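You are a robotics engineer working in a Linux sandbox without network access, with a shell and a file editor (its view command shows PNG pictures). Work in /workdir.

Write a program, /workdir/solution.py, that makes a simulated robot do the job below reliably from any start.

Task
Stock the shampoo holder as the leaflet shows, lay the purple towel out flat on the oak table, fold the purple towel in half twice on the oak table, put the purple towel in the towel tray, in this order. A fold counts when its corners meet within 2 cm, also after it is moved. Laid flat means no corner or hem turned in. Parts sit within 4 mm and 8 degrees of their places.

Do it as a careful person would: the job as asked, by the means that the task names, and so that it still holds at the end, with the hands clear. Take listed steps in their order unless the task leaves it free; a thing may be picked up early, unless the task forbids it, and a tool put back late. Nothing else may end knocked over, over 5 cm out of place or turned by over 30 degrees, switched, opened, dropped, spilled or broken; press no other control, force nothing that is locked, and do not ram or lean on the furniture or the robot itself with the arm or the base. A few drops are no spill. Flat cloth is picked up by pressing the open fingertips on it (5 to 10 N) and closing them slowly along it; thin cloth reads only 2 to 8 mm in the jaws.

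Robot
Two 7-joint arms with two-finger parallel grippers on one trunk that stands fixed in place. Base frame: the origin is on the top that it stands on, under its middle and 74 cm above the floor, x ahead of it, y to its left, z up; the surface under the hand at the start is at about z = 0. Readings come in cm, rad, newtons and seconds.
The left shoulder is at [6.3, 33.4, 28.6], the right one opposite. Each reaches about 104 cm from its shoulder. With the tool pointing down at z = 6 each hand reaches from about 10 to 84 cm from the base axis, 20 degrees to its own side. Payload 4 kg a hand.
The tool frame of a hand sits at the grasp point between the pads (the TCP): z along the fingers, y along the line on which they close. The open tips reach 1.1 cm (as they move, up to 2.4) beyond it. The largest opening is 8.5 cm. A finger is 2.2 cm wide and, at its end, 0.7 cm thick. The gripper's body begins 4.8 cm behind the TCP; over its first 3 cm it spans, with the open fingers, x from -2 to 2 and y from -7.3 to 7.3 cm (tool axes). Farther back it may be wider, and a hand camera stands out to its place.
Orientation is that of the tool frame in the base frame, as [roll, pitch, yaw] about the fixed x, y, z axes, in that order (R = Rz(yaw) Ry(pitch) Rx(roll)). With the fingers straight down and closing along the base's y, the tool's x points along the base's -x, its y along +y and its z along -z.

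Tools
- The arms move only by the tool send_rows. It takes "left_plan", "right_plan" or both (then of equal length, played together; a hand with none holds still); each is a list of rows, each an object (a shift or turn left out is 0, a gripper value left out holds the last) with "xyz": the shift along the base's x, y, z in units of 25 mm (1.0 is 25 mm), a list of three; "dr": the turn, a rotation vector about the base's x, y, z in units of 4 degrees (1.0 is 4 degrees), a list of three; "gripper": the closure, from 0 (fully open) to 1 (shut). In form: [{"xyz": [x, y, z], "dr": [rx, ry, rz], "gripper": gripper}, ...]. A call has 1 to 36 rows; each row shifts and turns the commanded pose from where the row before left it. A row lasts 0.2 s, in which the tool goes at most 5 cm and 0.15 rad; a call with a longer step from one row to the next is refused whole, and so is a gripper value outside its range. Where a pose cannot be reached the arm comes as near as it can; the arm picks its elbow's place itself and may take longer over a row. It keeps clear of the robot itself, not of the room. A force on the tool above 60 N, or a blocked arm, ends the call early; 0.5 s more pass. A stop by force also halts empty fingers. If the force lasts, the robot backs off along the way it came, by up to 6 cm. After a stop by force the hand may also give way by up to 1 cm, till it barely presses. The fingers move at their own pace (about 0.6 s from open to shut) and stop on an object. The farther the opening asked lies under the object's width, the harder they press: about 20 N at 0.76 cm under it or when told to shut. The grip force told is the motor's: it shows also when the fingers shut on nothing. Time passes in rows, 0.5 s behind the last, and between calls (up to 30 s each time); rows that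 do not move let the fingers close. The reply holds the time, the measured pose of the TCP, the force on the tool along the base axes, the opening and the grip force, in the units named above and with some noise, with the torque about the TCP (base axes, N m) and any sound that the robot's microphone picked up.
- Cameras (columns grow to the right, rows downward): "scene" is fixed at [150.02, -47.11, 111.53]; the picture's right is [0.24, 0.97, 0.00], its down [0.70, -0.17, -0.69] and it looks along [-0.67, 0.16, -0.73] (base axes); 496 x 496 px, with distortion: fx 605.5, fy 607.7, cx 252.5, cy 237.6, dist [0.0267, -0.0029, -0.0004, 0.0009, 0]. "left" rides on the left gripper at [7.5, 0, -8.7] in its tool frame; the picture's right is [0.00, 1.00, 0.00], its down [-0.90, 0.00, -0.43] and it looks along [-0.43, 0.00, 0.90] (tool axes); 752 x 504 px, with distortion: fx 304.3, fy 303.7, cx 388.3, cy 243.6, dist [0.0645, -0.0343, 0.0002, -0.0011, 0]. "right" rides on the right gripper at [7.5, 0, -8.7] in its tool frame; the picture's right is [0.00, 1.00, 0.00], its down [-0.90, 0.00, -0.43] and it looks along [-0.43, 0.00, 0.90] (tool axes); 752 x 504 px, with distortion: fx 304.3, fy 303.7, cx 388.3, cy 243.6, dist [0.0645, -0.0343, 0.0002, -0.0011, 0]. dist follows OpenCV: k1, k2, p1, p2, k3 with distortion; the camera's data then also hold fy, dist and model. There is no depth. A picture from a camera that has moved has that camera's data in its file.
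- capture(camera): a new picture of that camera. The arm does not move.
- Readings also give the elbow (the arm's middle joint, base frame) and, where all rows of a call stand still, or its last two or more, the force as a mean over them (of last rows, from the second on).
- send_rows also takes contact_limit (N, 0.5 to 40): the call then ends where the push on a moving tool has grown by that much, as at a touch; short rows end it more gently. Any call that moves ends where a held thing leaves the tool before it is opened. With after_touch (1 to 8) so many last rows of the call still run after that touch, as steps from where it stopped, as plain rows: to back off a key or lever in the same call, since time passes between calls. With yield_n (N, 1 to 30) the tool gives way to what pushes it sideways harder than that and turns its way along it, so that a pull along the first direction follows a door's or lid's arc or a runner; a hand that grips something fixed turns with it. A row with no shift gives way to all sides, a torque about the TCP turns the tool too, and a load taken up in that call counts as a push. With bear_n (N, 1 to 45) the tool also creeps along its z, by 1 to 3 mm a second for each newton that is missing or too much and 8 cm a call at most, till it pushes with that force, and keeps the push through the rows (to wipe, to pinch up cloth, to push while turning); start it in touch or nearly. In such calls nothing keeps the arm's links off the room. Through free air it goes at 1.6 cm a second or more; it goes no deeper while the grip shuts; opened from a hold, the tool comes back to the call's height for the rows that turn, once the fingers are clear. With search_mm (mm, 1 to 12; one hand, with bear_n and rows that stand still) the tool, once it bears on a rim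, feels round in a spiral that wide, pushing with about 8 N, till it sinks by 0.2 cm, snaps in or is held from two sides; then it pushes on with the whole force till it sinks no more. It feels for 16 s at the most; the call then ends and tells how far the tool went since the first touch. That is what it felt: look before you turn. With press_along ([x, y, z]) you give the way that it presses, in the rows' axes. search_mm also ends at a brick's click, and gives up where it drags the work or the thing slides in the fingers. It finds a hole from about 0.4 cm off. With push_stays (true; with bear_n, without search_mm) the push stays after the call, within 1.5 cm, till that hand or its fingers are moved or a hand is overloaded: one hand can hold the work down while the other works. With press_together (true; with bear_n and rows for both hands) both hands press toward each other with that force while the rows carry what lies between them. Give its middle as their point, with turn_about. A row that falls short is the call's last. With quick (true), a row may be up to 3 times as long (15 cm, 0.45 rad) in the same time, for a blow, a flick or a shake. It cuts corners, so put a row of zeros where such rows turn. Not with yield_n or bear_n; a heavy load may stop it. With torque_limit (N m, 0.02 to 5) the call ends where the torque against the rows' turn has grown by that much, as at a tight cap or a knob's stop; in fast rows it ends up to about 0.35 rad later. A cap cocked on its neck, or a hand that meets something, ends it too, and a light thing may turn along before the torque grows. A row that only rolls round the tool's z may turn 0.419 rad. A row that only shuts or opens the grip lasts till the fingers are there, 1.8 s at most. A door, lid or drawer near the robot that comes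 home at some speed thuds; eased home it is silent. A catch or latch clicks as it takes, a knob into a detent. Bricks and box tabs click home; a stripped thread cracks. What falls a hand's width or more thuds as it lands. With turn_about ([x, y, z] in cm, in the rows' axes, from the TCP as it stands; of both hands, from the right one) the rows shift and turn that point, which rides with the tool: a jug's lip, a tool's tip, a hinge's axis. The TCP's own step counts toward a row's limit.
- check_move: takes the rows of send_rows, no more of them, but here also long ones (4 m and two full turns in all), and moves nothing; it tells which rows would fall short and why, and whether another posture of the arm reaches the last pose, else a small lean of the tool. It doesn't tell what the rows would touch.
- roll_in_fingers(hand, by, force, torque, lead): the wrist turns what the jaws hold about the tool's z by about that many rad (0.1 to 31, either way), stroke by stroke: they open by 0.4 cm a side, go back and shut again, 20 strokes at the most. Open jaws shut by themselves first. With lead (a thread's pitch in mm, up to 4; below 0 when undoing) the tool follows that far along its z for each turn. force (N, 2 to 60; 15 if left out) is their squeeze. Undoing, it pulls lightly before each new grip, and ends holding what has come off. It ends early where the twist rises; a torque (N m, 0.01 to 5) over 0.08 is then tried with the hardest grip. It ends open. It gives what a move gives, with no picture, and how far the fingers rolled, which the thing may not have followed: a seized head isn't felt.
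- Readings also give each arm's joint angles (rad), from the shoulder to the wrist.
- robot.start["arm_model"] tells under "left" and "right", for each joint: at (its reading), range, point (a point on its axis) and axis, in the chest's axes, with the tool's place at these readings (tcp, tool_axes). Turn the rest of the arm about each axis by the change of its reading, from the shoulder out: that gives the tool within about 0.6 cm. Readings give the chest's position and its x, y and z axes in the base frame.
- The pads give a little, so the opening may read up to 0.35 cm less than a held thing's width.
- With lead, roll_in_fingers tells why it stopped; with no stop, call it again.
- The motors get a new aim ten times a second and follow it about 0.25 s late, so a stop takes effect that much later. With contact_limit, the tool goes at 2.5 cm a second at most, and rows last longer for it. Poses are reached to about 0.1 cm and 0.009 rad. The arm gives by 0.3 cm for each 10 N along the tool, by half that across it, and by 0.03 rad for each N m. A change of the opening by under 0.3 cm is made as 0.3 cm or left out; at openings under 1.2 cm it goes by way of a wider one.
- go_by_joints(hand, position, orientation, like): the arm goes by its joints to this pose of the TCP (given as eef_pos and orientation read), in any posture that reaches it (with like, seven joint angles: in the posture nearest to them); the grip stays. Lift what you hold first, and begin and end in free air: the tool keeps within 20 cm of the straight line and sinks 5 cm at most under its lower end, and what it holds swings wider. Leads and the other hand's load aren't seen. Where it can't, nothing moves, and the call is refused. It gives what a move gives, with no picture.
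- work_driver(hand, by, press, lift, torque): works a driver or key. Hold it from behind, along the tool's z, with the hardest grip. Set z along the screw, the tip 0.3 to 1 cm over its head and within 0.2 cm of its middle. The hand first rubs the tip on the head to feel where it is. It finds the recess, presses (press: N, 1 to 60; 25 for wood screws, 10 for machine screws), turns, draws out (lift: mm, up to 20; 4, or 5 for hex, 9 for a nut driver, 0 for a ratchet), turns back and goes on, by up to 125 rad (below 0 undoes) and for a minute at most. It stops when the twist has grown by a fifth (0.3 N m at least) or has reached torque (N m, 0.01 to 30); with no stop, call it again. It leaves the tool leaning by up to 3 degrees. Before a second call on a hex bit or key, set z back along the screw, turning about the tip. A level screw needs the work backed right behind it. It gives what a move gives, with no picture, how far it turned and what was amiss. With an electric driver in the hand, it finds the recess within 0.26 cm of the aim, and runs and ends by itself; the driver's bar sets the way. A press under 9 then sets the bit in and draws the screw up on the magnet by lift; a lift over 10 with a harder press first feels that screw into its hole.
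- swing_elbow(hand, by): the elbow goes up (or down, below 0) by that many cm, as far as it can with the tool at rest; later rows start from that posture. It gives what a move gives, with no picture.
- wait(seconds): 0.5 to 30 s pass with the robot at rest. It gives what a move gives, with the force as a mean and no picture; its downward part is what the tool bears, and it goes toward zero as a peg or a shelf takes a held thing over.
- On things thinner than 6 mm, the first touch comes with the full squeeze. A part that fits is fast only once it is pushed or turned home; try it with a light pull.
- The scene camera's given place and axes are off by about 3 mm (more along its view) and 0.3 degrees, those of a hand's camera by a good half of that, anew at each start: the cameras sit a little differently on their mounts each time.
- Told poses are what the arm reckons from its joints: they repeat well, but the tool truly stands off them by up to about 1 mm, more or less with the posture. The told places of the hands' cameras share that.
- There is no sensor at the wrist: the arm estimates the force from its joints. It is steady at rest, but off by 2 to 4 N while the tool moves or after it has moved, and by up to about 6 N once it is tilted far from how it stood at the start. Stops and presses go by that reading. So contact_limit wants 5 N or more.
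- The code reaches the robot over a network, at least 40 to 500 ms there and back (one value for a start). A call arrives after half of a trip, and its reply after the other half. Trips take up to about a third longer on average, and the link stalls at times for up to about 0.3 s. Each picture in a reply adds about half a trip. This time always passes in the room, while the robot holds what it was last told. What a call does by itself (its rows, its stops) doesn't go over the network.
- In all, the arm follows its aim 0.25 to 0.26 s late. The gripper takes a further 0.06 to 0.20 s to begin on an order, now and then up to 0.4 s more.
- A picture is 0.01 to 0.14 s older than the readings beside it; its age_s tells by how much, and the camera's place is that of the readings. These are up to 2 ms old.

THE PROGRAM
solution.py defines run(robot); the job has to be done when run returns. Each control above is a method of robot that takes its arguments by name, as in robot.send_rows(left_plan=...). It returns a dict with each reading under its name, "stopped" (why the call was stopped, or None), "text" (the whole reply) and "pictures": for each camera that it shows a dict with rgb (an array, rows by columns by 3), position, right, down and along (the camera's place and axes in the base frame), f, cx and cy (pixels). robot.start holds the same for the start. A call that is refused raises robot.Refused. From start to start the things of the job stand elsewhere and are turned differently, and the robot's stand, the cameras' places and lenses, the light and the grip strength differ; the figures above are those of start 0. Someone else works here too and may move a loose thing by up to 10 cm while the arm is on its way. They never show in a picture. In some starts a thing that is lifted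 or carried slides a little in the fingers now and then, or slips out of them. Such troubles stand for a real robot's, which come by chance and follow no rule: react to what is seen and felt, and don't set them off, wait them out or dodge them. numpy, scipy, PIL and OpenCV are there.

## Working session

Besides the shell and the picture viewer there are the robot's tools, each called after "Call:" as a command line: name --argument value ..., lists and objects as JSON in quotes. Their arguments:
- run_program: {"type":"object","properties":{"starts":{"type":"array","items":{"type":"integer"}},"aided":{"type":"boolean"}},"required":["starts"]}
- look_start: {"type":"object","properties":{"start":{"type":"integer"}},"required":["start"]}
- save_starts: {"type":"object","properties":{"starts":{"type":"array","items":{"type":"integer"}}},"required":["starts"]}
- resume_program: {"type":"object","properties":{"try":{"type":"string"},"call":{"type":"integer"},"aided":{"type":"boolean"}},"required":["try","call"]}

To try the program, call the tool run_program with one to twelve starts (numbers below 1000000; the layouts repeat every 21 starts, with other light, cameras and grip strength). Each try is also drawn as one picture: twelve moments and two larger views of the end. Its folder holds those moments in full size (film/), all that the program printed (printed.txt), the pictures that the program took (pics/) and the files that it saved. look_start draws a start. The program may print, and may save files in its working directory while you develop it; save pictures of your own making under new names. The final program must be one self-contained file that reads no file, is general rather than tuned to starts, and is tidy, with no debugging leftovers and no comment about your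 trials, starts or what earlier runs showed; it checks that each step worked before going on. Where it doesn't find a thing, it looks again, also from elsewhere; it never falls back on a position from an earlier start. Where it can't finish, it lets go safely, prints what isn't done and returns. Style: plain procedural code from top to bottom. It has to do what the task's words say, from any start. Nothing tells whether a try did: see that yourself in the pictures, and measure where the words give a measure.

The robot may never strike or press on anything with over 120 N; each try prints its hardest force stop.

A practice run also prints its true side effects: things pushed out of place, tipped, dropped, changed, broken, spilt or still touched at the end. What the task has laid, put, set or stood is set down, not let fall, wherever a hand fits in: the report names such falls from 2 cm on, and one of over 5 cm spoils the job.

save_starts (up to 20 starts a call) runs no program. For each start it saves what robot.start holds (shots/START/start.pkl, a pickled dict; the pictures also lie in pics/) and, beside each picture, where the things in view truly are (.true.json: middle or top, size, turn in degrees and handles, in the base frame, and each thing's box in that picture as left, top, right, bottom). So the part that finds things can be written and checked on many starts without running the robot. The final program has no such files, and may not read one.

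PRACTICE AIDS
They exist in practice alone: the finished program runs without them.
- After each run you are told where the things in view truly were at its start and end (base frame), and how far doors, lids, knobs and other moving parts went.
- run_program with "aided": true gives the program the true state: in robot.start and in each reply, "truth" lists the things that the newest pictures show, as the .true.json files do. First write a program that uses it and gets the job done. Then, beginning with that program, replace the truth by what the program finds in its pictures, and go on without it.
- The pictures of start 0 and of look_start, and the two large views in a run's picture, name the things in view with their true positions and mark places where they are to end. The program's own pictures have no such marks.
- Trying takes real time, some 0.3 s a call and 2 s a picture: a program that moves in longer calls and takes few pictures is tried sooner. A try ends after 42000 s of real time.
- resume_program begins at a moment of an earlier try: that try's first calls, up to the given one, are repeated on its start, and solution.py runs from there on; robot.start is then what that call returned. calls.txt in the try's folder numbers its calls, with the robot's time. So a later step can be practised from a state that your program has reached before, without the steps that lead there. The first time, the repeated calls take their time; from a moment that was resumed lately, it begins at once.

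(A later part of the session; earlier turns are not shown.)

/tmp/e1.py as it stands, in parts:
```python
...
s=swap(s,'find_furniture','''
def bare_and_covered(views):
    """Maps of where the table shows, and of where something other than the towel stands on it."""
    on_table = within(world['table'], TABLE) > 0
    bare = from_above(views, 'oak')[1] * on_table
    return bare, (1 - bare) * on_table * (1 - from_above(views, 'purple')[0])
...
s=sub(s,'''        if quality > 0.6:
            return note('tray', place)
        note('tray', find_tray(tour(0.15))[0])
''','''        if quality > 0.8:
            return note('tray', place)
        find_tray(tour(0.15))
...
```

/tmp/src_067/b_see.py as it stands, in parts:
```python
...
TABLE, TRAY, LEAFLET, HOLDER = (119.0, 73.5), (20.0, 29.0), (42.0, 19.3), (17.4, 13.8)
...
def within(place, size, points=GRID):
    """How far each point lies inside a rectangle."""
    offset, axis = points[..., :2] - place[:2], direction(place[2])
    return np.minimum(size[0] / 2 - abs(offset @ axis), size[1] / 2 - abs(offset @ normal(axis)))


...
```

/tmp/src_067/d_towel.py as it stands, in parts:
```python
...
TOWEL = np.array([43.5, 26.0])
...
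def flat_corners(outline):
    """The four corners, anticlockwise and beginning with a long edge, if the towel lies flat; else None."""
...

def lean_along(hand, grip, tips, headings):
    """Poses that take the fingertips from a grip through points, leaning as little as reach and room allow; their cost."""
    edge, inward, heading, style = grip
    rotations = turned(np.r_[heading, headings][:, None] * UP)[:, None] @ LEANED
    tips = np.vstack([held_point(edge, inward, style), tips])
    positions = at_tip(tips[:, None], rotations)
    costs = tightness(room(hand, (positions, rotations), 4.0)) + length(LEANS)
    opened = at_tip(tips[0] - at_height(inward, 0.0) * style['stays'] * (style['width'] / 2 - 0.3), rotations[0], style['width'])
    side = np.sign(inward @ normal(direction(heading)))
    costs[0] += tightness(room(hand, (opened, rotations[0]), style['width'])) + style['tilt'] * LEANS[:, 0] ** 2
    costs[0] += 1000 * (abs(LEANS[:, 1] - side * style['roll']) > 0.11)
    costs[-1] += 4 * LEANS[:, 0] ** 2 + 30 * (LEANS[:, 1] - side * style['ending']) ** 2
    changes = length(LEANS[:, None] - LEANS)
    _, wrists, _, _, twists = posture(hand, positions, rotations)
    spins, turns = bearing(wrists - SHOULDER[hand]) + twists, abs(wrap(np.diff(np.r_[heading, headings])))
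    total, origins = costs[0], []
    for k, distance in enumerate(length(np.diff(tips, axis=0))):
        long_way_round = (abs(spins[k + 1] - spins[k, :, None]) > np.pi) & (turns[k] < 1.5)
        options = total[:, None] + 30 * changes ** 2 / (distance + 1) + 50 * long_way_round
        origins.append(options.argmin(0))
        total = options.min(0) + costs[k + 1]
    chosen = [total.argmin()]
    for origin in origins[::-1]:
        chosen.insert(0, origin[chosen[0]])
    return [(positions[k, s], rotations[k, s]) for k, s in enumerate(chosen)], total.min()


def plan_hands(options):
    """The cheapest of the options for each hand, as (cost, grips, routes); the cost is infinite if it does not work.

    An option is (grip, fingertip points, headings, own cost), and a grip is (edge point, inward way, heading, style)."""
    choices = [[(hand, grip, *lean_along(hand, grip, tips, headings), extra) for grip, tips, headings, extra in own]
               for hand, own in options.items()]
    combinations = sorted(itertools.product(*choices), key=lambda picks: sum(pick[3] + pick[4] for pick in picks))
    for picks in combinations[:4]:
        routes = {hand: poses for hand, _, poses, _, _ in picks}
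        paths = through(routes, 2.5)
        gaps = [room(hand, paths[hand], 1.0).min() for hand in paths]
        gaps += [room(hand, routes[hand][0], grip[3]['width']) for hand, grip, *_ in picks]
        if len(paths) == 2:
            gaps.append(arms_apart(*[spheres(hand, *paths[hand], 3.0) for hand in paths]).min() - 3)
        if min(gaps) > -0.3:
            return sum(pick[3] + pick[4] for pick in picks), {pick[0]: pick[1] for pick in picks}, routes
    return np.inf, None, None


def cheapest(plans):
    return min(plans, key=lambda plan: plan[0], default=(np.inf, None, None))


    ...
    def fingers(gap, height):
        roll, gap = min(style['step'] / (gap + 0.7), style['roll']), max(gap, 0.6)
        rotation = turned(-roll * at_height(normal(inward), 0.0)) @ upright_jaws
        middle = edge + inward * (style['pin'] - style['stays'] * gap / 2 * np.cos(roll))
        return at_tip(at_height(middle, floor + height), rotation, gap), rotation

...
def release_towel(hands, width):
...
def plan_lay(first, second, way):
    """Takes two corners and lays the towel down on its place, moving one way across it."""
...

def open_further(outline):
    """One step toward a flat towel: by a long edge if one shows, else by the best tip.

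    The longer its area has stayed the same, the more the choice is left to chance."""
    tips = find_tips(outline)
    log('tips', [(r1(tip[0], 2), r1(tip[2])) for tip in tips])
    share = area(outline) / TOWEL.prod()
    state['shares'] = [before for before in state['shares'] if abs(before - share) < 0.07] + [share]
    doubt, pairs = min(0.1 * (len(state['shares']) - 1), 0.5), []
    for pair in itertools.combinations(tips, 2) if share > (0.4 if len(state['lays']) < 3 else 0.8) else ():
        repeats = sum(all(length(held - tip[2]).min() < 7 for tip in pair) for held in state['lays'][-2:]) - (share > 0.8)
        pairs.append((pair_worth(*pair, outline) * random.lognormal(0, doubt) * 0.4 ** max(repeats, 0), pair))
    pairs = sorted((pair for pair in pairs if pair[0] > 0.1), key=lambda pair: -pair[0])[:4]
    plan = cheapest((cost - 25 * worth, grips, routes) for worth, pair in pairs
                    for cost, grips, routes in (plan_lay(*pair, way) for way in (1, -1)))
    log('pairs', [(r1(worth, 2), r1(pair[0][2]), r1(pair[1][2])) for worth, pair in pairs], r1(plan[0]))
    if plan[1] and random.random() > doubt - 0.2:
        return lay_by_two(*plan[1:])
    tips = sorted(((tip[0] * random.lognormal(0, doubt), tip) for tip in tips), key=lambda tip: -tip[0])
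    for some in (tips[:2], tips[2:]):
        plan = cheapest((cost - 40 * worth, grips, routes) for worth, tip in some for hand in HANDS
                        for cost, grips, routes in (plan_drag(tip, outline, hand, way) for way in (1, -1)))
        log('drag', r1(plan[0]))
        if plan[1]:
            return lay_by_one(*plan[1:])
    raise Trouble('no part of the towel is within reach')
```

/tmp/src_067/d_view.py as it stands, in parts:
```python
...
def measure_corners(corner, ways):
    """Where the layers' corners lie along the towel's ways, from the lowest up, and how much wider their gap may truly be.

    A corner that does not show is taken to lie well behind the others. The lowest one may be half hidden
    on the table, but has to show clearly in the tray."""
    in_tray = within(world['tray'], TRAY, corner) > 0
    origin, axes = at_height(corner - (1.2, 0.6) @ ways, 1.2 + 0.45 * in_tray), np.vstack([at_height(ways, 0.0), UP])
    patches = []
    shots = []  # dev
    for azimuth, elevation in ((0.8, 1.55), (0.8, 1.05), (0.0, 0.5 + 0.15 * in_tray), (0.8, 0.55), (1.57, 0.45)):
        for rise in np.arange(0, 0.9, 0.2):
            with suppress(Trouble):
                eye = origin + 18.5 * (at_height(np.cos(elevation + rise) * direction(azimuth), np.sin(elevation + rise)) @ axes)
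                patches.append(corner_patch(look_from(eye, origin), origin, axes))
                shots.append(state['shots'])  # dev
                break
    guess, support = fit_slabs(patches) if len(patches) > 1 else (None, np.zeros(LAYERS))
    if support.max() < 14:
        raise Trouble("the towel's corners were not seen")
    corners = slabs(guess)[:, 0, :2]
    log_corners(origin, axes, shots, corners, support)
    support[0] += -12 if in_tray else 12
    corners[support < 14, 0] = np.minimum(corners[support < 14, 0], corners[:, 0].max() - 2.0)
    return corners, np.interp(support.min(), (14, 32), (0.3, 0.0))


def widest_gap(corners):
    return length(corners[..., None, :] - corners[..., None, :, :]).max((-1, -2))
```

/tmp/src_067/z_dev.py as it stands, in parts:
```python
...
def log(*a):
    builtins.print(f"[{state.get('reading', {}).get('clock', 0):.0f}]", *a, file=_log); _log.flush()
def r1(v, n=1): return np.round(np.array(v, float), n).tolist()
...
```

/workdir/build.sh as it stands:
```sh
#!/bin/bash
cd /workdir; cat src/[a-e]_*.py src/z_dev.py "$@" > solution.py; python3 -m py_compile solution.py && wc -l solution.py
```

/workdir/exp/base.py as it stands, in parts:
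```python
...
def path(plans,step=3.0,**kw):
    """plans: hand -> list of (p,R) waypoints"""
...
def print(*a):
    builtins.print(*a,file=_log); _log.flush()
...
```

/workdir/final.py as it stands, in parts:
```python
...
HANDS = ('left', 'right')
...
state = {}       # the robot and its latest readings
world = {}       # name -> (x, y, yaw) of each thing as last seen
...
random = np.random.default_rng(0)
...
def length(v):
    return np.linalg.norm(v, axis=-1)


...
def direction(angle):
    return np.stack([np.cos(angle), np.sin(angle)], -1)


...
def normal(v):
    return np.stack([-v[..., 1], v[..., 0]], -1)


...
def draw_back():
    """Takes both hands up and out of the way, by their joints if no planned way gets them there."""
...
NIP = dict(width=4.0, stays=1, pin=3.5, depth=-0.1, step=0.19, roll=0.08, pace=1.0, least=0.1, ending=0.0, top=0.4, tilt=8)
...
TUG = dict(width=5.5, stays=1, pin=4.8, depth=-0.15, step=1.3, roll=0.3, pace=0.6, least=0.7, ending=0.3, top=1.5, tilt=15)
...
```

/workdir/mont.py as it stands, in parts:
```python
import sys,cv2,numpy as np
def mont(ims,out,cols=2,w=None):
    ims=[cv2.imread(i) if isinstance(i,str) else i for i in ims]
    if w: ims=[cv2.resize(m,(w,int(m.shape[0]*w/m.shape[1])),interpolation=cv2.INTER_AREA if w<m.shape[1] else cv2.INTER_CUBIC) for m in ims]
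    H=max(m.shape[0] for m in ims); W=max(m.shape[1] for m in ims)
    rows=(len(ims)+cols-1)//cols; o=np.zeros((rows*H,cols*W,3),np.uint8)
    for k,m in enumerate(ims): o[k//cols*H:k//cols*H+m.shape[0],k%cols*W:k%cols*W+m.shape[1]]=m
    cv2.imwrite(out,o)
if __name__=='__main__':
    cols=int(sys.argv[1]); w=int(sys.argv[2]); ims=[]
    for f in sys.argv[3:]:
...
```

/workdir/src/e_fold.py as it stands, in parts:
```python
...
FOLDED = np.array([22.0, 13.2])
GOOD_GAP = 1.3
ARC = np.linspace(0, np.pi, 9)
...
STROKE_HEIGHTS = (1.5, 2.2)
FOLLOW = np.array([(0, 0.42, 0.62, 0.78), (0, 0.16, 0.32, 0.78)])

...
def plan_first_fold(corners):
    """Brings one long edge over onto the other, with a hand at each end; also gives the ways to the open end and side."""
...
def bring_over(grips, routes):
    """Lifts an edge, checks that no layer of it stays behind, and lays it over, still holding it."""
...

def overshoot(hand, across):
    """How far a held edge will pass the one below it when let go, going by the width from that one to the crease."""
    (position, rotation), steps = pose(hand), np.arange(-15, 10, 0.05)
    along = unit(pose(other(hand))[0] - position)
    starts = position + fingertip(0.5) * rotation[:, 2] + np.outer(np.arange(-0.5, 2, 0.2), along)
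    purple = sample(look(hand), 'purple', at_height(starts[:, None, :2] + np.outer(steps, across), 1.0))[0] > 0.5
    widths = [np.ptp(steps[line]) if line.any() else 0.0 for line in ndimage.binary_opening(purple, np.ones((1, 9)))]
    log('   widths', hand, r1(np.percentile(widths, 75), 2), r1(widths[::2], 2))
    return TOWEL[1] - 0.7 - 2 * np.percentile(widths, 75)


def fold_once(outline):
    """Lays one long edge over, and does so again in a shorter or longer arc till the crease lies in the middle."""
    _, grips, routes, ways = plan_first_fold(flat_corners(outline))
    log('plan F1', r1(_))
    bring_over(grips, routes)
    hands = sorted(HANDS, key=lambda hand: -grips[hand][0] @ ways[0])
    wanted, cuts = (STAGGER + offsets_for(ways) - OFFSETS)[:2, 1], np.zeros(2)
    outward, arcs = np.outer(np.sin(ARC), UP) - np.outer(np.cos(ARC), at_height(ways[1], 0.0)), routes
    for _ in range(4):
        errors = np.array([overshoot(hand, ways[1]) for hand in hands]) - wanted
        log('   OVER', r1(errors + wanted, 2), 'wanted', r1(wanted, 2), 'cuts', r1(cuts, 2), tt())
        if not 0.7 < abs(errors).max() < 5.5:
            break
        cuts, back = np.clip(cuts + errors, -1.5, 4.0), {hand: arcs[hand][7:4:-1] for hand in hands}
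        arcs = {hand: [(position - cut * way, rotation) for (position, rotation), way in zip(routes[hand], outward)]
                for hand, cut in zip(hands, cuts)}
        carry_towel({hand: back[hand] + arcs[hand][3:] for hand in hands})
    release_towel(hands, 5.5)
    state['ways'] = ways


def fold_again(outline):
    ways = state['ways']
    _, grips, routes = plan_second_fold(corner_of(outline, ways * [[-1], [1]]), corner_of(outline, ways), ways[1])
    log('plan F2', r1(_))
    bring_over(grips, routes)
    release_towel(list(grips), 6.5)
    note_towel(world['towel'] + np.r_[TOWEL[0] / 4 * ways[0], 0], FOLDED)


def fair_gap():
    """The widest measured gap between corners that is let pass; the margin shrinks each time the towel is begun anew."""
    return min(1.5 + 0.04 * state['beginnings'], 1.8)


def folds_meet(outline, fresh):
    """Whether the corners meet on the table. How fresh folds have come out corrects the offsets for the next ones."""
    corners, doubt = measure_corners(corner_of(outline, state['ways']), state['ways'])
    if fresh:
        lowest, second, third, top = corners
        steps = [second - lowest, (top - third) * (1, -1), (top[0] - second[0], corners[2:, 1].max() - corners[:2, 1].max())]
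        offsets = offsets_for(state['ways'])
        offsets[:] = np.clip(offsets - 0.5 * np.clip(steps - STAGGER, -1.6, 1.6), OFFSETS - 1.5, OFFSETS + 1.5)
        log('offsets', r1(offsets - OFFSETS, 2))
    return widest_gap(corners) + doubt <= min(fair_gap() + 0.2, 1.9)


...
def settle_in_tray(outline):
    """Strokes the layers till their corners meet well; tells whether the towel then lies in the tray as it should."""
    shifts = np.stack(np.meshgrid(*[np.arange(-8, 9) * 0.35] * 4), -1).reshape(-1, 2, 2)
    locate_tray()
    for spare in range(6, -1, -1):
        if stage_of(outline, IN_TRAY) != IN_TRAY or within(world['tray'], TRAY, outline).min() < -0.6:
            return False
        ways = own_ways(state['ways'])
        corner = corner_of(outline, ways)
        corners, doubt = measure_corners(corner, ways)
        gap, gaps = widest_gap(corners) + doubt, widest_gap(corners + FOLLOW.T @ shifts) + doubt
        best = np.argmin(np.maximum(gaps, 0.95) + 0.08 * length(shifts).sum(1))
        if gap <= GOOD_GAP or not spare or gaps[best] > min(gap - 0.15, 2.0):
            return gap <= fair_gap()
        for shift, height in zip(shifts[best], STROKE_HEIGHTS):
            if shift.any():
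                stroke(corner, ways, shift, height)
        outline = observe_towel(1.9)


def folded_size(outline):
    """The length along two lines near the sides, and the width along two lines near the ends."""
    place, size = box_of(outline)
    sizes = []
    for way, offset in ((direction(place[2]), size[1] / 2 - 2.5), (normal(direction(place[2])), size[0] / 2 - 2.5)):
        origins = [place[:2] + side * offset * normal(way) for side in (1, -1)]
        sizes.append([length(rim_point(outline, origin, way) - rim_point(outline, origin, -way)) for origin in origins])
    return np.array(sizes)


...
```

```bash
cd /workdir; cat src/a_core.py
```

```text
"""Stock the shampoo holder, then flatten, fold and put away the purple towel.

Lengths are in cm, angles in rad. A pose is (position, rotation matrix) of a hand's TCP;
a path is the same pair with one more leading axis.
"""
import itertools
from contextlib import suppress

import cv2
import numpy as np
from scipy import ndimage, optimize
from scipy.spatial.transform import Rotation

HANDS = ('left', 'right')
SIDE = {'left': 1, 'right': -1}
SHOULDER = {'left': np.array([6.0, 33.0, 28.6]), 'right': np.array([6.0, -33.0, 28.6])}
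UPPER_ARM, FOREARM, HAND_LENGTH = 42.08, 31.43, 30.95
CAMERA = np.array([7.5, 0.0, -8.7])
OPEN = 8.5
HEADINGS = np.radians(np.arange(0, 360, 15))
UP = np.array([0.0, 0.0, 1.0])

state = {}       # the robot and its latest readings
world = {}       # name -> (x, y, yaw) of each thing as last seen
frames = {}      # name -> (foot, rotation) of each part for the holder, with z along its axis
blocks = {}      # name -> rounded boxes (x, y, yaw, half length, half width, radius, top) to keep clear of
stocked = set()  # the parts that sit in the holder
lost = set()     # the parts that have to be looked for
random = np.random.default_rng(0)


class Trouble(Exception):
    """A step did not go as planned."""


# ---------------------------------------------------------------- geometry

def wrap(angle):
    return (angle + np.pi) % (2 * np.pi) - np.pi


def length(v):
    return np.linalg.norm(v, axis=-1)


def unit(v):
    return v / np.maximum(length(v), 1e-9)[..., None]


def direction(angle):
    return np.stack([np.cos(angle), np.sin(angle)], -1)


def bearing(v):
    return np.arctan2(v[..., 1], v[..., 0])


def normal(v):
    return np.stack([-v[..., 1], v[..., 0]], -1)


def at_height(xy, z):
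    xy = np.asarray(xy, float)[..., :2]
    return np.concatenate([xy, np.broadcast_to(z, xy.shape[:-1])[..., None]], -1)


def placed(place, points):
    """Points given in a thing's own frame, in the base frame."""
    points = np.array(points, float)
    axis = direction(place[2])
    points[..., :2] = place[:2] + points[..., :1] * axis + points[..., 1:2] * normal(axis)
    return points


def rectangle(size):
    return np.array([[1, 1], [-1, 1], [-1, -1], [1, -1]]) * np.array(size) / 2


def turned(vector):
    return Rotation.from_rotvec(vector).as_matrix()


def tool(heading, tilt=0.0, roll=0.0):
    """Fingers down, camera facing along heading; tilt swings the fingers forward, roll to the left."""
    return Rotation.from_euler('ZXY', [heading, roll, np.pi - tilt]).as_matrix()


def heading_of(rotation):
    return bearing(rotation[..., :2, 1]) - np.pi / 2


def fingertip(width):
    """How far the tips reach beyond the TCP at this opening."""
    return 5.7 * np.sqrt(1 - ((width / 2 - 0.6) / 5.7) ** 2) - 3.3


def at_tip(tips, rotations, width=0.8):
    """Where the TCP is when the lowest part of the fingertips is at these points."""
    across = rotations[..., 0]
    rise = at_height(across * np.clip(across[..., 2:] / 0.4, -1, 1), abs(across[..., 2]))
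    return tips + 1.1 * rise + (width / 2 + 0.7) * abs(rotations[..., 2:, 1]) * UP - fingertip(width) * rotations[..., 2]


# ---------------------------------------------------------------- reach and clearance

def pose(hand):
    reading = state['reading']
    rotation = Rotation.from_euler('xyz', reading[hand + '_orientation']).as_matrix()
    return np.array(reading[hand + '_eef_pos'], float), rotation


def opening(hand):
    return state['reading'][hand + '_width']


def posture(hand, position, rotation):
    """Elbow, wrist, shoulder-to-wrist span, wrist bend and wrist twist with the elbow up."""
    axis = rotation[..., 2]
    wrist = position - HAND_LENGTH * axis
    span = length(wrist - SHOULDER[hand])
    along = unit(wrist - SHOULDER[hand])
    ahead = np.clip((UPPER_ARM ** 2 - FOREARM ** 2 + span ** 2) / (2 * span), 0, UPPER_ARM)[..., None]
    elbow = SHOULDER[hand] + ahead * along + np.sqrt(UPPER_ARM ** 2 - ahead ** 2) * unit(UP - along[..., 2:] * along)
    forearm = unit(wrist - elbow)
    bend = np.arccos(np.clip((forearm * axis).sum(-1), -1, 1))
    hinge = np.cross(forearm, axis)
    twist = np.arctan2((hinge * rotation[..., 0]).sum(-1), (hinge * rotation[..., 1]).sum(-1))
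    return elbow, wrist, span, bend, -twist % (2 * np.pi)


def slack(hand, position, rotation):
    """How far inside the arm's limits each pose lies, roughly in cm; below 0 it is out of reach."""
    _, wrist, span, bend, twist = posture(hand, position, rotation)
    offset = wrist - SHOULDER[hand]
    return np.minimum.reduce([71.5 - span, span - 26.0, 30 * (1.97 - bend), 30 * (bend - 0.3),
                              20 * (np.pi - 0.3 - abs(twist - np.pi)),
                              length(offset[..., :2]) - 14.0, 20 * (2.4 - abs(bearing(offset)))])


def hand_spheres(width):
    """Spheres (x, y, z, radius) in the tool frame that cover fingers, body, camera and wrist."""
    tip = fingertip(width)
    half = [(0.55, width / 2 + 0.35, tip - 0.6, 0.6), (-0.55, width / 2 + 0.35, tip - 0.6, 0.6),
            (0, width / 2 + 0.4, tip - 2.2, 1.15), (0, width / 2 + 0.9, tip - 4.2, 1.6),
            (0, 0.25 * width + 3.2, -4.6, 1.7), (0, 0.12 * width + 4.3, -6.8, 2.1), (0, 1.6, -6.8, 2.1),
            (7.8, 3.0, -10.2, 2.3)]
    middle = [(7.8, 0, -10.2, 2.3), (5.0, 0, -12.5, 2.5), (0, 0, -11.0, 4.2)]
    middle += [(0, 0, -z, 4.7) for z in (15, 19, 23, 27, 31)]
    return np.array(half + [(x, -y, z, r) for x, y, z, r in half] + middle)


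def spheres(hand, position, rotation, width, load=None):
    """Centres and radii for hand, load and arm at each pose, and how many of them are not on the arm.

    A load is rows of (x, y, z in the tool frame, drop straight down from there, radius)."""
    own = np.insert(hand_spheres(width), 3, 0.0, axis=1)
    own = own if load is None else np.vstack([own, load])
    centres = position[..., None, :] + own[:, :3] @ np.swapaxes(rotation, -1, -2) - own[:, 3:4] * UP
    elbow, wrist = (joint[..., None, :] for joint in posture(hand, position, rotation)[:2])
    forearm = wrist + (elbow - wrist) * np.linspace(0.2, 1, 5)[:, None]
    upper_arm = elbow + (SHOULDER[hand] - elbow) * np.linspace(0.12, 0.84, 7)[:, None]
    return np.concatenate([centres, forearm, upper_arm], -2), np.r_[own[:, 4], [4.8] * 5, [5.0] * 7], len(own)


def box_distance(points, boxes):
    """Distance of each point from the nearest of the rounded boxes."""
    x, y, yaw, half_x, half_y, radius, top = np.array(boxes, float).T
    dx, dy = points[..., :1] - x, points[..., 1:2] - y
    a = abs(dx * np.cos(yaw) + dy * np.sin(yaw)) - half_x
    b = abs(dy * np.cos(yaw) - dx * np.sin(yaw)) - half_y
    side = np.hypot(np.maximum(a, 0), np.maximum(b, 0)) + np.minimum(np.maximum(a, b), 0) - radius
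    above = points[..., 2:] - top
    return (np.hypot(np.maximum(side, 0), np.maximum(above, 0)) + np.minimum(np.maximum(side, above), 0)).min(-1)


def stand_boxes(hands=HANDS):
    """The robot's camera post and the feet of the given arms."""
    feet = [(*SHOULDER[hand][:2], 0, 0, 0, 5.5, 35) for hand in hands]
    return [(0, 0, 0, 0, 0, 6.0, 16), (0, 0, 0, 0, 0, 3.5, 150)] + feet


def other(hand):
    return HANDS[1 - HANDS.index(hand)]


def arms_apart(first, second):
    gaps = length(first[0][..., :, None, :] - second[0][..., None, :, :]) - first[1][:, None] - second[1]
    return gaps.min((-1, -2))


def clearance(hand, path, width, load=None, ignore=(), alone=False):
    """The least gap to things, the stand and (unless alone) the other arm at each pose."""
    centres, radii, count = spheres(hand, *path, width, load)
    boxes = stand_boxes([other(hand)]) + [box for name in blocks if name not in ignore for box in blocks[name]]
    gap = (box_distance(centres, boxes) - radii).min(-1)
    gap = np.minimum(gap, (box_distance(centres, stand_boxes([hand])[-1:]) - radii)[..., :count].min(-1))
    gap = np.minimum(gap, (centres[..., 2] - radii)[..., radii > 1.8].min(-1))
    if not alone:
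        resting = spheres(other(hand), *pose(other(hand)), opening(other(hand)))
        gap = np.minimum(gap, arms_apart((centres, radii), resting) - 3.0)
    return gap


def leaned(hand, position, rotation):
    """The pose leaned outward or inward just enough to be within reach."""
    angles = np.array(sorted(np.arange(-0.6, 1.25, 0.05), key=abs))
    axis = at_height(-normal(unit((position - SHOULDER[hand])[:2])), 0.0)
    options = turned(angles[:, None] * axis) @ rotation
    return position, options[np.argmax(np.minimum(slack(hand, position[None], options), 1.0))]


# ---------------------------------------------------------------- motion

def through(routes, step=4.0):
    """Paths of equal length through the way poses of each hand, none turning past the wrist's stop."""
    paths = {hand: ([], []) for hand in routes}
    for leg in range(len(next(iter(routes.values()))) - 1):
        moves, count = {}, 1
        for hand, poses in routes.items():
            ends = poses[leg:leg + 2]
            joints = [posture(hand, *end) for end in ends]
            start, goal = (bearing(wrist - SHOULDER[hand]) + twist for _, wrist, _, _, twist in joints)
            spin = goal - start + wrap(heading_of(ends[1][1]) - heading_of(ends[0][1]) - goal + start)
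            rest = Rotation.from_matrix(turned(-spin * UP) @ ends[1][1] @ ends[0][1].T).as_rotvec()
            moves[hand] = spin, rest
            count = max(count, length(ends[1][0] - ends[0][0]) / step, np.hypot(spin, length(rest)) / 0.135)
        share = np.linspace(0, 1, int(np.ceil(count)) + 1)[1:, None]
        for hand, (spin, rest) in moves.items():
            (start, rotation), (goal, _) = routes[hand][leg:leg + 2]
            paths[hand][0].append(start + share * (goal - start))
            paths[hand][1].append(turned(share * spin * UP) @ turned(share * rest) @ rotation)
    return {hand: (np.concatenate(path[0]), np.concatenate(path[1])) for hand, path in paths.items()}


def path_through(hand, poses, step=4.0):
    return through({hand: poses}, step)[hand]


def call(control, **arguments):
    try:
        reply = getattr(state['robot'], control)(**arguments)
    except state['robot'].Refused as refusal:
        raise Trouble(f'{control} was refused: {refusal}')
    if 'left_eef_pos' in reply:
        state['reading'] = reply
    return reply


def play(paths, widths=None, **options):
    """Sends the paths, with an opening for each row if given; tells whether they ran to their end."""
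    plans = {}
    for hand, (positions, rotations) in paths.items():
        here, facing = pose(hand)
        shifts = np.diff(np.vstack([here, positions]), axis=0) / 2.5
        before = np.concatenate([facing[None], rotations[:-1]])
        turns = Rotation.from_matrix(rotations @ np.swapaxes(before, 1, 2)).as_rotvec(degrees=True) / 4
        plans[hand] = [{'xyz': shift.tolist(), 'dr': turn.tolist()} for shift, turn in zip(shifts, turns)]
        if widths is not None:
            for row, width in zip(plans[hand], np.broadcast_to(widths, len(shifts))):
                row['gripper'] = float(np.clip(1 - width / OPEN, 0, 1))
    for first in range(0, len(next(iter(plans.values()))), 36):
        reply = call('send_rows', **{hand + '_plan': rows[first:first + 36] for hand, rows in plans.items()}, **options)
        for hand, (positions, rotations) in paths.items():
            here, facing = pose(hand)
            last = min(first + 36, len(positions)) - 1
            astray = Rotation.from_matrix(facing @ rotations[last].T).magnitude()
            if reply['stopped'] or length(here - positions[last]) > 1.5 or astray > 0.12:
                return False
    return True


def move(routes, step=3.0, width=None, **options):
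    """Moves each hand straight from where it is through its way poses."""
    return play(through({hand: [pose(hand)] + poses for hand, poses in routes.items()}, step), width, **options)


def set_opening(hands, width):
    row = {'gripper': float(np.clip(1 - width / OPEN, 0, 1))}
    call('send_rows', **{hand + '_plan': [row] for hand in hands})


def detours(hand, start, goal, low):
    """Ever higher and more roundabout lists of way poses between two poses; to stay low, it goes round things first."""
    positions, rotations = path_through(hand, [start, goal])

    def lifted(end, height, shift=(0.0, 0.0)):
        return leaned(hand, at_height(end[0][:2] + shift, max(height, end[0][2])), end[1])

    def roundabout(height, scatter):
        middle = random.choice(positions), random.choice(rotations)
        return [lifted(start, random.uniform(0, height), random.normal(0, 3, 2)),
                lifted(middle, height, random.normal(0, scatter, 2)),
                lifted(goal, random.uniform(0, height), random.normal(0, 3, 2))]

    yield []
    for height in range(10, 47, 2 if low else 6):
        yield [lifted(start, height), lifted(goal, height)]
        yield from (roundabout(height, 10) for _ in range(25 * low))
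    yield from (roundabout(random.uniform(12, 48), 14) for _ in range(400))


def route(hand, start, goal, width, load=None, ignore=(), step=4.0):
    """A path that is within reach and clear of everything, or None. A load is kept low and over the table."""
    ends = np.array([start[0], goal[0]]), np.array([start[1], goal[1]])
    end_gaps, end_slack = clearance(hand, ends, width, load, ignore), slack(hand, *ends)
    if arms_apart(spheres(hand, *goal, width), spheres(other(hand), *pose(other(hand)), opening(other(hand)))) < 1.5:
        return None
    for ways in detours(hand, start, goal, load is not None):
        positions, _ = path = path_through(hand, [start] + ways + [goal], min(step, 2.5))
        if slack(hand, *path).min() < min(0, end_slack.min() - 0.3):
            continue
        if load is not None and within(world['table'], TABLE, positions).min() < min(10, within(world['table'], TABLE, ends[0]).min() - 2):
            continue
        from_ends = length(positions[:, None] - ends[0])
        needed = np.minimum(2.5, (end_gaps - 0.3 + 0.2 * from_ends).min(1))
        if (clearance(hand, path, width, load, ignore) >= needed).all():
            return path_through(hand, [start] + ways + [goal], step)
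    return None


def raise_elbow(hand):
    """The elbow drifts sideways as the wrist turns; this brings it back to the top, where all plans assume it."""
    off = posture(hand, *pose(hand))[0] - state['reading'][hand + '_elbow']
    if length(off) > 9:
        call('swing_elbow', hand=hand, by=float(off[2] + 1))


def travel(hand, goal, width=None, load=None, ignore=(), step=4.0):
    """Takes a hand round all obstacles to a pose, setting its opening on the way if one is given."""
    path = route(hand, pose(hand), goal, max(opening(hand), width or 0), load, ignore, step)
    if path is None:
        raise Trouble(f'the {hand} hand has no free way')
    for first in range(0, len(path[0]), 14):
        raise_elbow(hand)
        if not play({hand: [part[first:first + 14] for part in path]}, width):
            raise Trouble(f'the {hand} hand did not arrive')
    raise_elbow(hand)


def overhead(hand, azimuth, radius=42.0, height=42.0, tilt=-0.45):
    """A high pose, its azimuth counted toward the arm's own side."""
    azimuth *= SIDE[hand]
    return at_height(SHOULDER[hand][:2] + radius * direction(azimuth), height), tool(azimuth + np.pi, tilt)


def contorted(hand):
    """Whether the shoulder has swung through to its other posture, which lies close to the joints' stops."""
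    return abs(state['reading'][hand + '_joint angles'][2]) > 1.6


def park(hand):
    goal = overhead(hand, 0.7, radius=38.0, height=38.0, tilt=-0.2)
    if length(pose(hand)[0] - goal[0]) > 1:
        travel(hand, goal, OPEN)
    if contorted(hand):
        log('   contorted', hand)
        straighten(hand, goal)


def straighten(hand, goal):
    """Lifts a hand clear, then goes to a high pose in the elbow-up posture that all plans assume."""
    position, rotation = pose(hand)
    if position[2] < 36:
        inward = unit(position - SHOULDER[hand])[:2] * np.clip(length((position - SHOULDER[hand])[:2]) - 55, 0, 6)
        move({hand: [(at_height(position[:2] - inward, 37.0), rotation)]})
    elbow, wrist, span, bend, twist = posture(hand, *goal)
    flex = np.arccos((span ** 2 - UPPER_ARM ** 2 - FOREARM ** 2) / (2 * UPPER_ARM * FOREARM))
    joints = [-SIDE[hand] * bearing(wrist - SHOULDER[hand]), np.arccos(unit(elbow - SHOULDER[hand])[2]),
              0, flex, 0, bend, SIDE[hand] * (np.pi - twist)]
    call('go_by_joints', hand=hand, position=goal[0].tolist(), like=[float(angle) for angle in joints],
         orientation=Rotation.from_matrix(goal[1]).as_euler('xyz').tolist())


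def draw_back():
    """Takes both hands up and out of the way, by their joints if no planned way gets them there."""
    for hand in sorted(HANDS, key=lambda hand: -pose(hand)[0][2]):
        try:
            park(hand)
        except Trouble:
            with suppress(Trouble):
                straighten(hand, overhead(hand, *SURVEY[0]))
```

```bash
cd /workdir; cat > mc.py <<'E'
import re,glob,numpy as np
S=[]
for d in sorted(sum((glob.glob(f'runs/{a}_*') for a in ('059','065','067')),[])):
    L=open(d+'/log.txt').read().split('\n'); fresh=False
    for i,l in enumerate(L):
        if 'plan tug' in l: fresh=True
        if 'CORNERS tray' in l and fresh:
            a=L[i+2].split(); fresh=False
            if float(a[1])<3.3: S.append(np.c_[list(map(float,a[3:7])),list(map(float,a[8:12]))])
print(len(S)); ln=lambda v:np.linalg.norm(v,axis=-1); wg=lambda c:ln(c[...,None,:]-c[...,None,:,:]).max((-1,-2))
TRUE=np.array([(0,.28,.56,.82),(0,.15,.38,.82)]); OLD=np.array([(0,.42,.62,.78),(0,.16,.32,.78)])
sh=np.stack(np.meshgrid(*[np.arange(-5,6)*0.5]*4),-1).reshape(-1,2,2).astype(np.float32)
def sim(F,pen,fix,good,fair,single=False):
    rng=np.random.default_rng(1); s=sh[(ln(sh).min(1)==0)] if single else sh; mv=(F.T@s).astype(np.float32); cost=pen*ln(s).sum(1)+fix*(ln(s)>0).sum(1); out=[]
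    for c in S*3:
        c=c.copy(); n=0; own=TRUE+rng.normal(0,.1,4)*(0,1,1,1)
        for spare in range(5,-1,-1):
            e=c+rng.normal(0,.1,c.shape); g=wg(e)+.04; gs=wg(e.astype(np.float32)+mv)+.04; b=np.argmin(np.maximum(gs,.95)+cost)
            if g<=good or not spare or gs[b]>min(g-.15,2.0): break
            for k in (0,1):
                if s[b,k].any(): n+=1; c+=np.outer(own[k]+rng.normal(0,.13,4)*(0,1,1,1),s[b,k])+rng.normal(0,.1,c.shape)
        out.append((g<=fair,n,wg(c)))
    o=np.array(out); return o[:,0].mean().round(2),o[:,1].mean().round(2),np.sort(o[o[:,0]>0,2])[-3:].round(2)
print('old',sim(OLD,.08,0,1.3,1.5))
for pen in (.08,.14,.2): print(pen,sim(TRUE,pen,.03,1.45,1.58))
print('single',sim(TRUE,.1,0,1.45,1.58,True))
E
time python3 mc.py
```

```text
38
old (np.float64(0.79), np.float64(3.46), array([1.37, 1.48, 1.67]))
0.08 (np.float64(0.75), np.float64(1.44), array([1.58, 1.61, 1.64]))
0.14 (np.float64(0.64), np.float64(1.2), array([1.56, 1.57, 1.63]))
0.2 (np.float64(0.66), np.float64(1.25), array([1.59, 1.6 , 1.71]))
single (np.float64(0.7), np.float64(1.2), array([1.55, 1.56, 1.72]))
real	0m8.213s
user	0m7.086s
sys	0m1.212s
```

```bash
cd /workdir; python3 - <<'E'
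s=open('mc.py').read()
s=s[:s.index("print('old'")].replace("gs[b]>min(g-.15,2.0)","gs[b]>(g-.25 if g<=fair else 1.9) or not s[b].any()").replace('S*3','S*6').replace('range(5,-1','range(6,-1')
s+='''
for F,n in ((OLD,'old'),(TRUE,'true'),((OLD+TRUE)/2,'mid')):
  for pen in (.02,.05,.08): print(n,pen,*sim(F,pen,.03,1.45,1.58))
'''
exec(s)
E
```

```text
38
old 0.02 0.82 2.94 [1.62 1.66 1.71]
old 0.05 0.86 2.99 [1.62 1.64 1.64]
old 0.08 0.84 2.8 [1.6  1.61 1.62]
true 0.02 0.83 2.97 [1.61 1.64 1.7 ]
true 0.05 0.83 2.47 [1.64 1.68 1.72]
true 0.08 0.72 1.53 [1.71 1.73 1.73]
mid 0.02 0.79 3.44 [1.61 1.68 1.72]
mid 0.05 0.8 2.84 [1.62 1.62 1.68]
mid 0.08 0.82 2.66 [1.6  1.66 1.82]
```

```bash
cd /workdir; cat /tmp/ed.py; python3 - <<'E'
import sys,re; sys.path.insert(0,'/tmp'); from ed import *
import os
F='src/e_fold.py'; D='src/d_towel.py'; V='src/d_view.py'
def sub(f,a,b):
    s=open(f).read(); assert s.count(a)==1,(f,a,s.count(a)); open(f,'w').write(s.replace(a,b))
s=open(F).read(); i=s.index('def overshoot('); j=s.index('def fold_again(')
s=s[:i]+'''def fold_once(outline):
    _, grips, routes, ways = plan_first_fold(flat_corners(outline))
    log('plan F1', r1(_))
    bring_over(grips, routes)
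    release_towel(HANDS, 5.5)
    state['ways'] = ways


'''+s[j:]
open(F,'w').write(s)
sub(F,'GOOD_GAP = 1.3','GOOD_GAP = 1.45')
sub(F,'[(0, 0.42, 0.62, 0.78), (0, 0.16, 0.32, 0.78)]','[(0, 0.36, 0.6, 0.8), (0, 0.15, 0.35, 0.8)]')
sub(F,"min(1.5 + 0.04 * state['beginnings'], 1.8)","min(1.58 + 0.04 * state['beginnings'], 1.8)")
sub(F,'''    """Whether the corners meet on the table. How fresh folds have come out corrects the offsets for the next ones."""''',
'''    """Whether the corners meet on the table; an inner one that is hidden far back shows in a towel that is too wide.

    How fresh folds have come out corrects the offsets for the next ones."""''')
sub(F,"    return widest_gap(corners) + doubt <= min(fair_gap() + 0.2, 1.9)",
"""    hidden = 2 * folded_size(outline)[1].max() - TOWEL[1] - 0.2
    return max(widest_gap(corners) + doubt, hidden) <= min(fair_gap() + 0.17, 1.88)""")
sub(F,"""+ 0.08 * length(shifts).sum(1))
        if gap <= GOOD_GAP or not spare or gaps[best] > min(gap - 0.15, 2.0):""",
"""+ (0.06 * length(shifts) + 0.03 * shifts.any(-1)).sum(1))
        if gap <= GOOD_GAP or not spare or gaps[best] > min(gap - (0.3 if gap <= fair_gap() else 0.01), 1.9):""")
sub(F,"((direction(place[2]), size[1] / 2 - 2.5), (normal","((direction(place[2]), size[1] / 5), (normal")
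sub(F,"The length along two lines near the sides,","The length along two lines beside the middle,")
sub(V,"    support[0] += -12 if in_tray else 12","    support[0] += 0 if in_tray else 12")
sub(D,'''def lean_along(''','''def spans_rim(edge, inward, _, style):
    """Whether a grip would have the tray's rim between its fingers."""
    gaps = np.linspace(0, style['width'], 5)[:, None, None]
    points = edge + (style['pin'] - style['stays'] * gaps) * inward + np.outer((-1.3, 1.3), normal(inward))
    depths = within(world['tray'], TRAY, points)
    return depths.min() < 0.6 and depths.max() > -0.3


def lean_along(''')
sub(D,"""    choices = [[(hand, grip, *lean_along(hand, grip, tips, headings), extra) for grip, tips, headings, extra in own]
               for hand, own in options.items()]""","""    choices = [[(hand, grip, *lean_along(hand, grip, tips, headings), extra)
                for grip, tips, headings, extra in own if not spans_rim(*grip)] for hand, own in options.items()]""")
sub(D,"""    plan = cheapest((cost - 25 * worth, grips, routes) for worth, pair in pairs
                    for cost, grips, routes in (plan_lay(*pair, way) for way in (1, -1)))""",
"""    plan = cheapest((cost - 25 * worth + 10 * (share > 0.75 and way == stale_way()), grips, routes) for worth, pair in pairs
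                    for way in (1, -1) for cost, grips, routes in [plan_lay(*pair, way)])""")
sub(D,'''def open_further(''','''def stale_way():
    """The way of the last lay but one. Changing it turns a curled hem upward, so that it no longer tucks under."""
    if len(state['lays']) < 2:
        return 0
    return np.sign((state['lays'][-2].mean(0) - world['spread'][:2]) @ normal(direction(world['spread'][2])))


def open_further(''')
E
grep -n -A8 "^def within" src/b_see.py; grep -n -A22 "^def note(" src/b_see.py; grep -n "TRAY =" src/*.py; ./build.sh; time python3 mock.py 19 14 2>&1 | tail -8 | cut -c1-200
```

```text
import re
def sub(s, a, b):
    assert s.count(a) == 1, (s.count(a), a)
    return s.replace(a, b)
def swap(s, name, new):
    i = s.index('def %s(' % name); j = re.compile(r'\n\n\n(?=\S)|\Z').search(s, i).start()
    return s[:i] + new.strip('\n') + s[j:]
def cut(s, name):
    i = s.index('def %s(' % name); m = re.compile(r'\n\n\n(?=\S)|\Z').search(s, i)
    return s[:i] + s[m.end():], s[i:m.start()]
def fsub(f, a, b):
    p='/workdir/src/'+f; s=sub(open(p).read(),a,b); open(p,'w').write(s)
def fswap(f, name, new):
    p='/workdir/src/'+f; s=swap(open(p).read(),name,new); open(p,'w').write(s if s.endswith('\n') else s+'\n')
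126:def within(place, size, points=GRID):
127-    """How far each point lies inside a rectangle."""
128-    offset, axis = points[..., :2] - place[:2], direction(place[2])
129-    return np.minimum(size[0] / 2 - abs(offset @ axis), size[1] / 2 - abs(offset @ normal(axis)))
130-
131-
132-def find_rectangle(inside, around, size, border=3.0):
133-    """The place of the rectangle that best covers one map and is bordered by another, and its score up to 1."""
134-    side = int(np.hypot(*GRID.shape[:2]))
234:def note(name, place):
235-    """Records where a thing stands and the room that it takes."""
236-    place = world[name] = np.array(place, float)
237-
238-    def box(centre, size, top):
239-        return (*placed(place, centre), place[2], size[0] / 2, size[1] / 2, 0, top)
240-
241-    if name == 'holder':
242-        blocks[name] = [box((0, 0), HOLDER, PLATE)] + [(*seat(part), 0, 0, 0, *PARTS[part]['ring']) for part in PARTS]
243-        for part in stocked:
244-            note_part(part, upright(seat(part), PLATE))
245-    elif name == 'tray':
246-        rims = [box((side * (TRAY[0] / 2 - 0.3), 0), (0.6, TRAY[1]), 2.2) for side in (-1, 1)]
247-        blocks[name] = rims + [box((0, side * (TRAY[1] / 2 - 0.3)), (TRAY[0], 0.6), 2.2) for side in (-1, 1)]
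248-    elif name == 'leaflet':
249-        fronts = np.linspace(LEAFLET[1] / 2, LEAFLET_TOP[0], 9)[:-1]
250-        tops = np.linspace(0, LEAFLET_TOP[1], 9)[1:]
251-        blocks[name] = [box((0, (front - 6.0) / 2), (LEAFLET[0], front + 6.0), top) for front, top in zip(fronts, tops)]
252-        blocks[name].append(box((0, 0), LEAFLET, 2.0))
253-
254-
255-def note_part(name, frame):
256-    frames[name] = frame
src/e_fold.py:5:RUMPLED, FLAT, HALVED, QUARTERED, IN_TRAY = range(5)
2239 solution.py
[1278]    > 220 
[1278]    view None
[1279]    shot 54 right call 221
[1279] CORNERS tray 
      EST 1.20 u   0.0   0.0   0.0  -1.2 v   0.0   0.0   0.0   0.0 support 50 shots [50, 51, 52, 53, 54] all [50.0, 50.0, 50.0, 50.0]
[1282]    > 222 
[1284]    > 223 
[1284] OK 14 29.004902601242065
real	0m56.543s
user	0m50.137s
sys	0m5.317s
```

```bash
cd /workdir; cat > /tmp/t.py <<'E'
exec(open('dev.py').read())
world['tray']=np.array([15.9,16.6,np.radians(135)])
print(spans_rim(np.array([22.4,10.0]),np.array([.93,-.36]),0,NIP), spans_rim(np.array([28.4,8.0]),np.array([.93,-.36]),0,NIP), spans_rim(np.array([15.9,16.6]),np.array([.7,.7]),0,TUG))
E
python3 /tmp/t.py; cat > exp/r8.py <<'E'

class Timeout(BaseException): pass
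_obs = observe_towel
def observe_towel(*a):
    if state['reading']['clock'] > 3300 and (not a or a[0] < 0.5): raise Timeout()
    return _obs(*a)
_run1 = run
def run(robot):
    try: _run1(robot)
    except Timeout: log('TIMEOUT'); draw_back()
E
./build.sh exp/r8.py; rm -rf /tmp/src_068; cp -r src /tmp/src_068; python3 strip.py | tail -5; df -h /workdir | tail -1
```

```text
True False False
2249 solution.py
unused top ['run']
polygon_outline unused {'eye'}
2122 lines; longest 146 16
/dev/vda        252G   17G   65G  21% /
```

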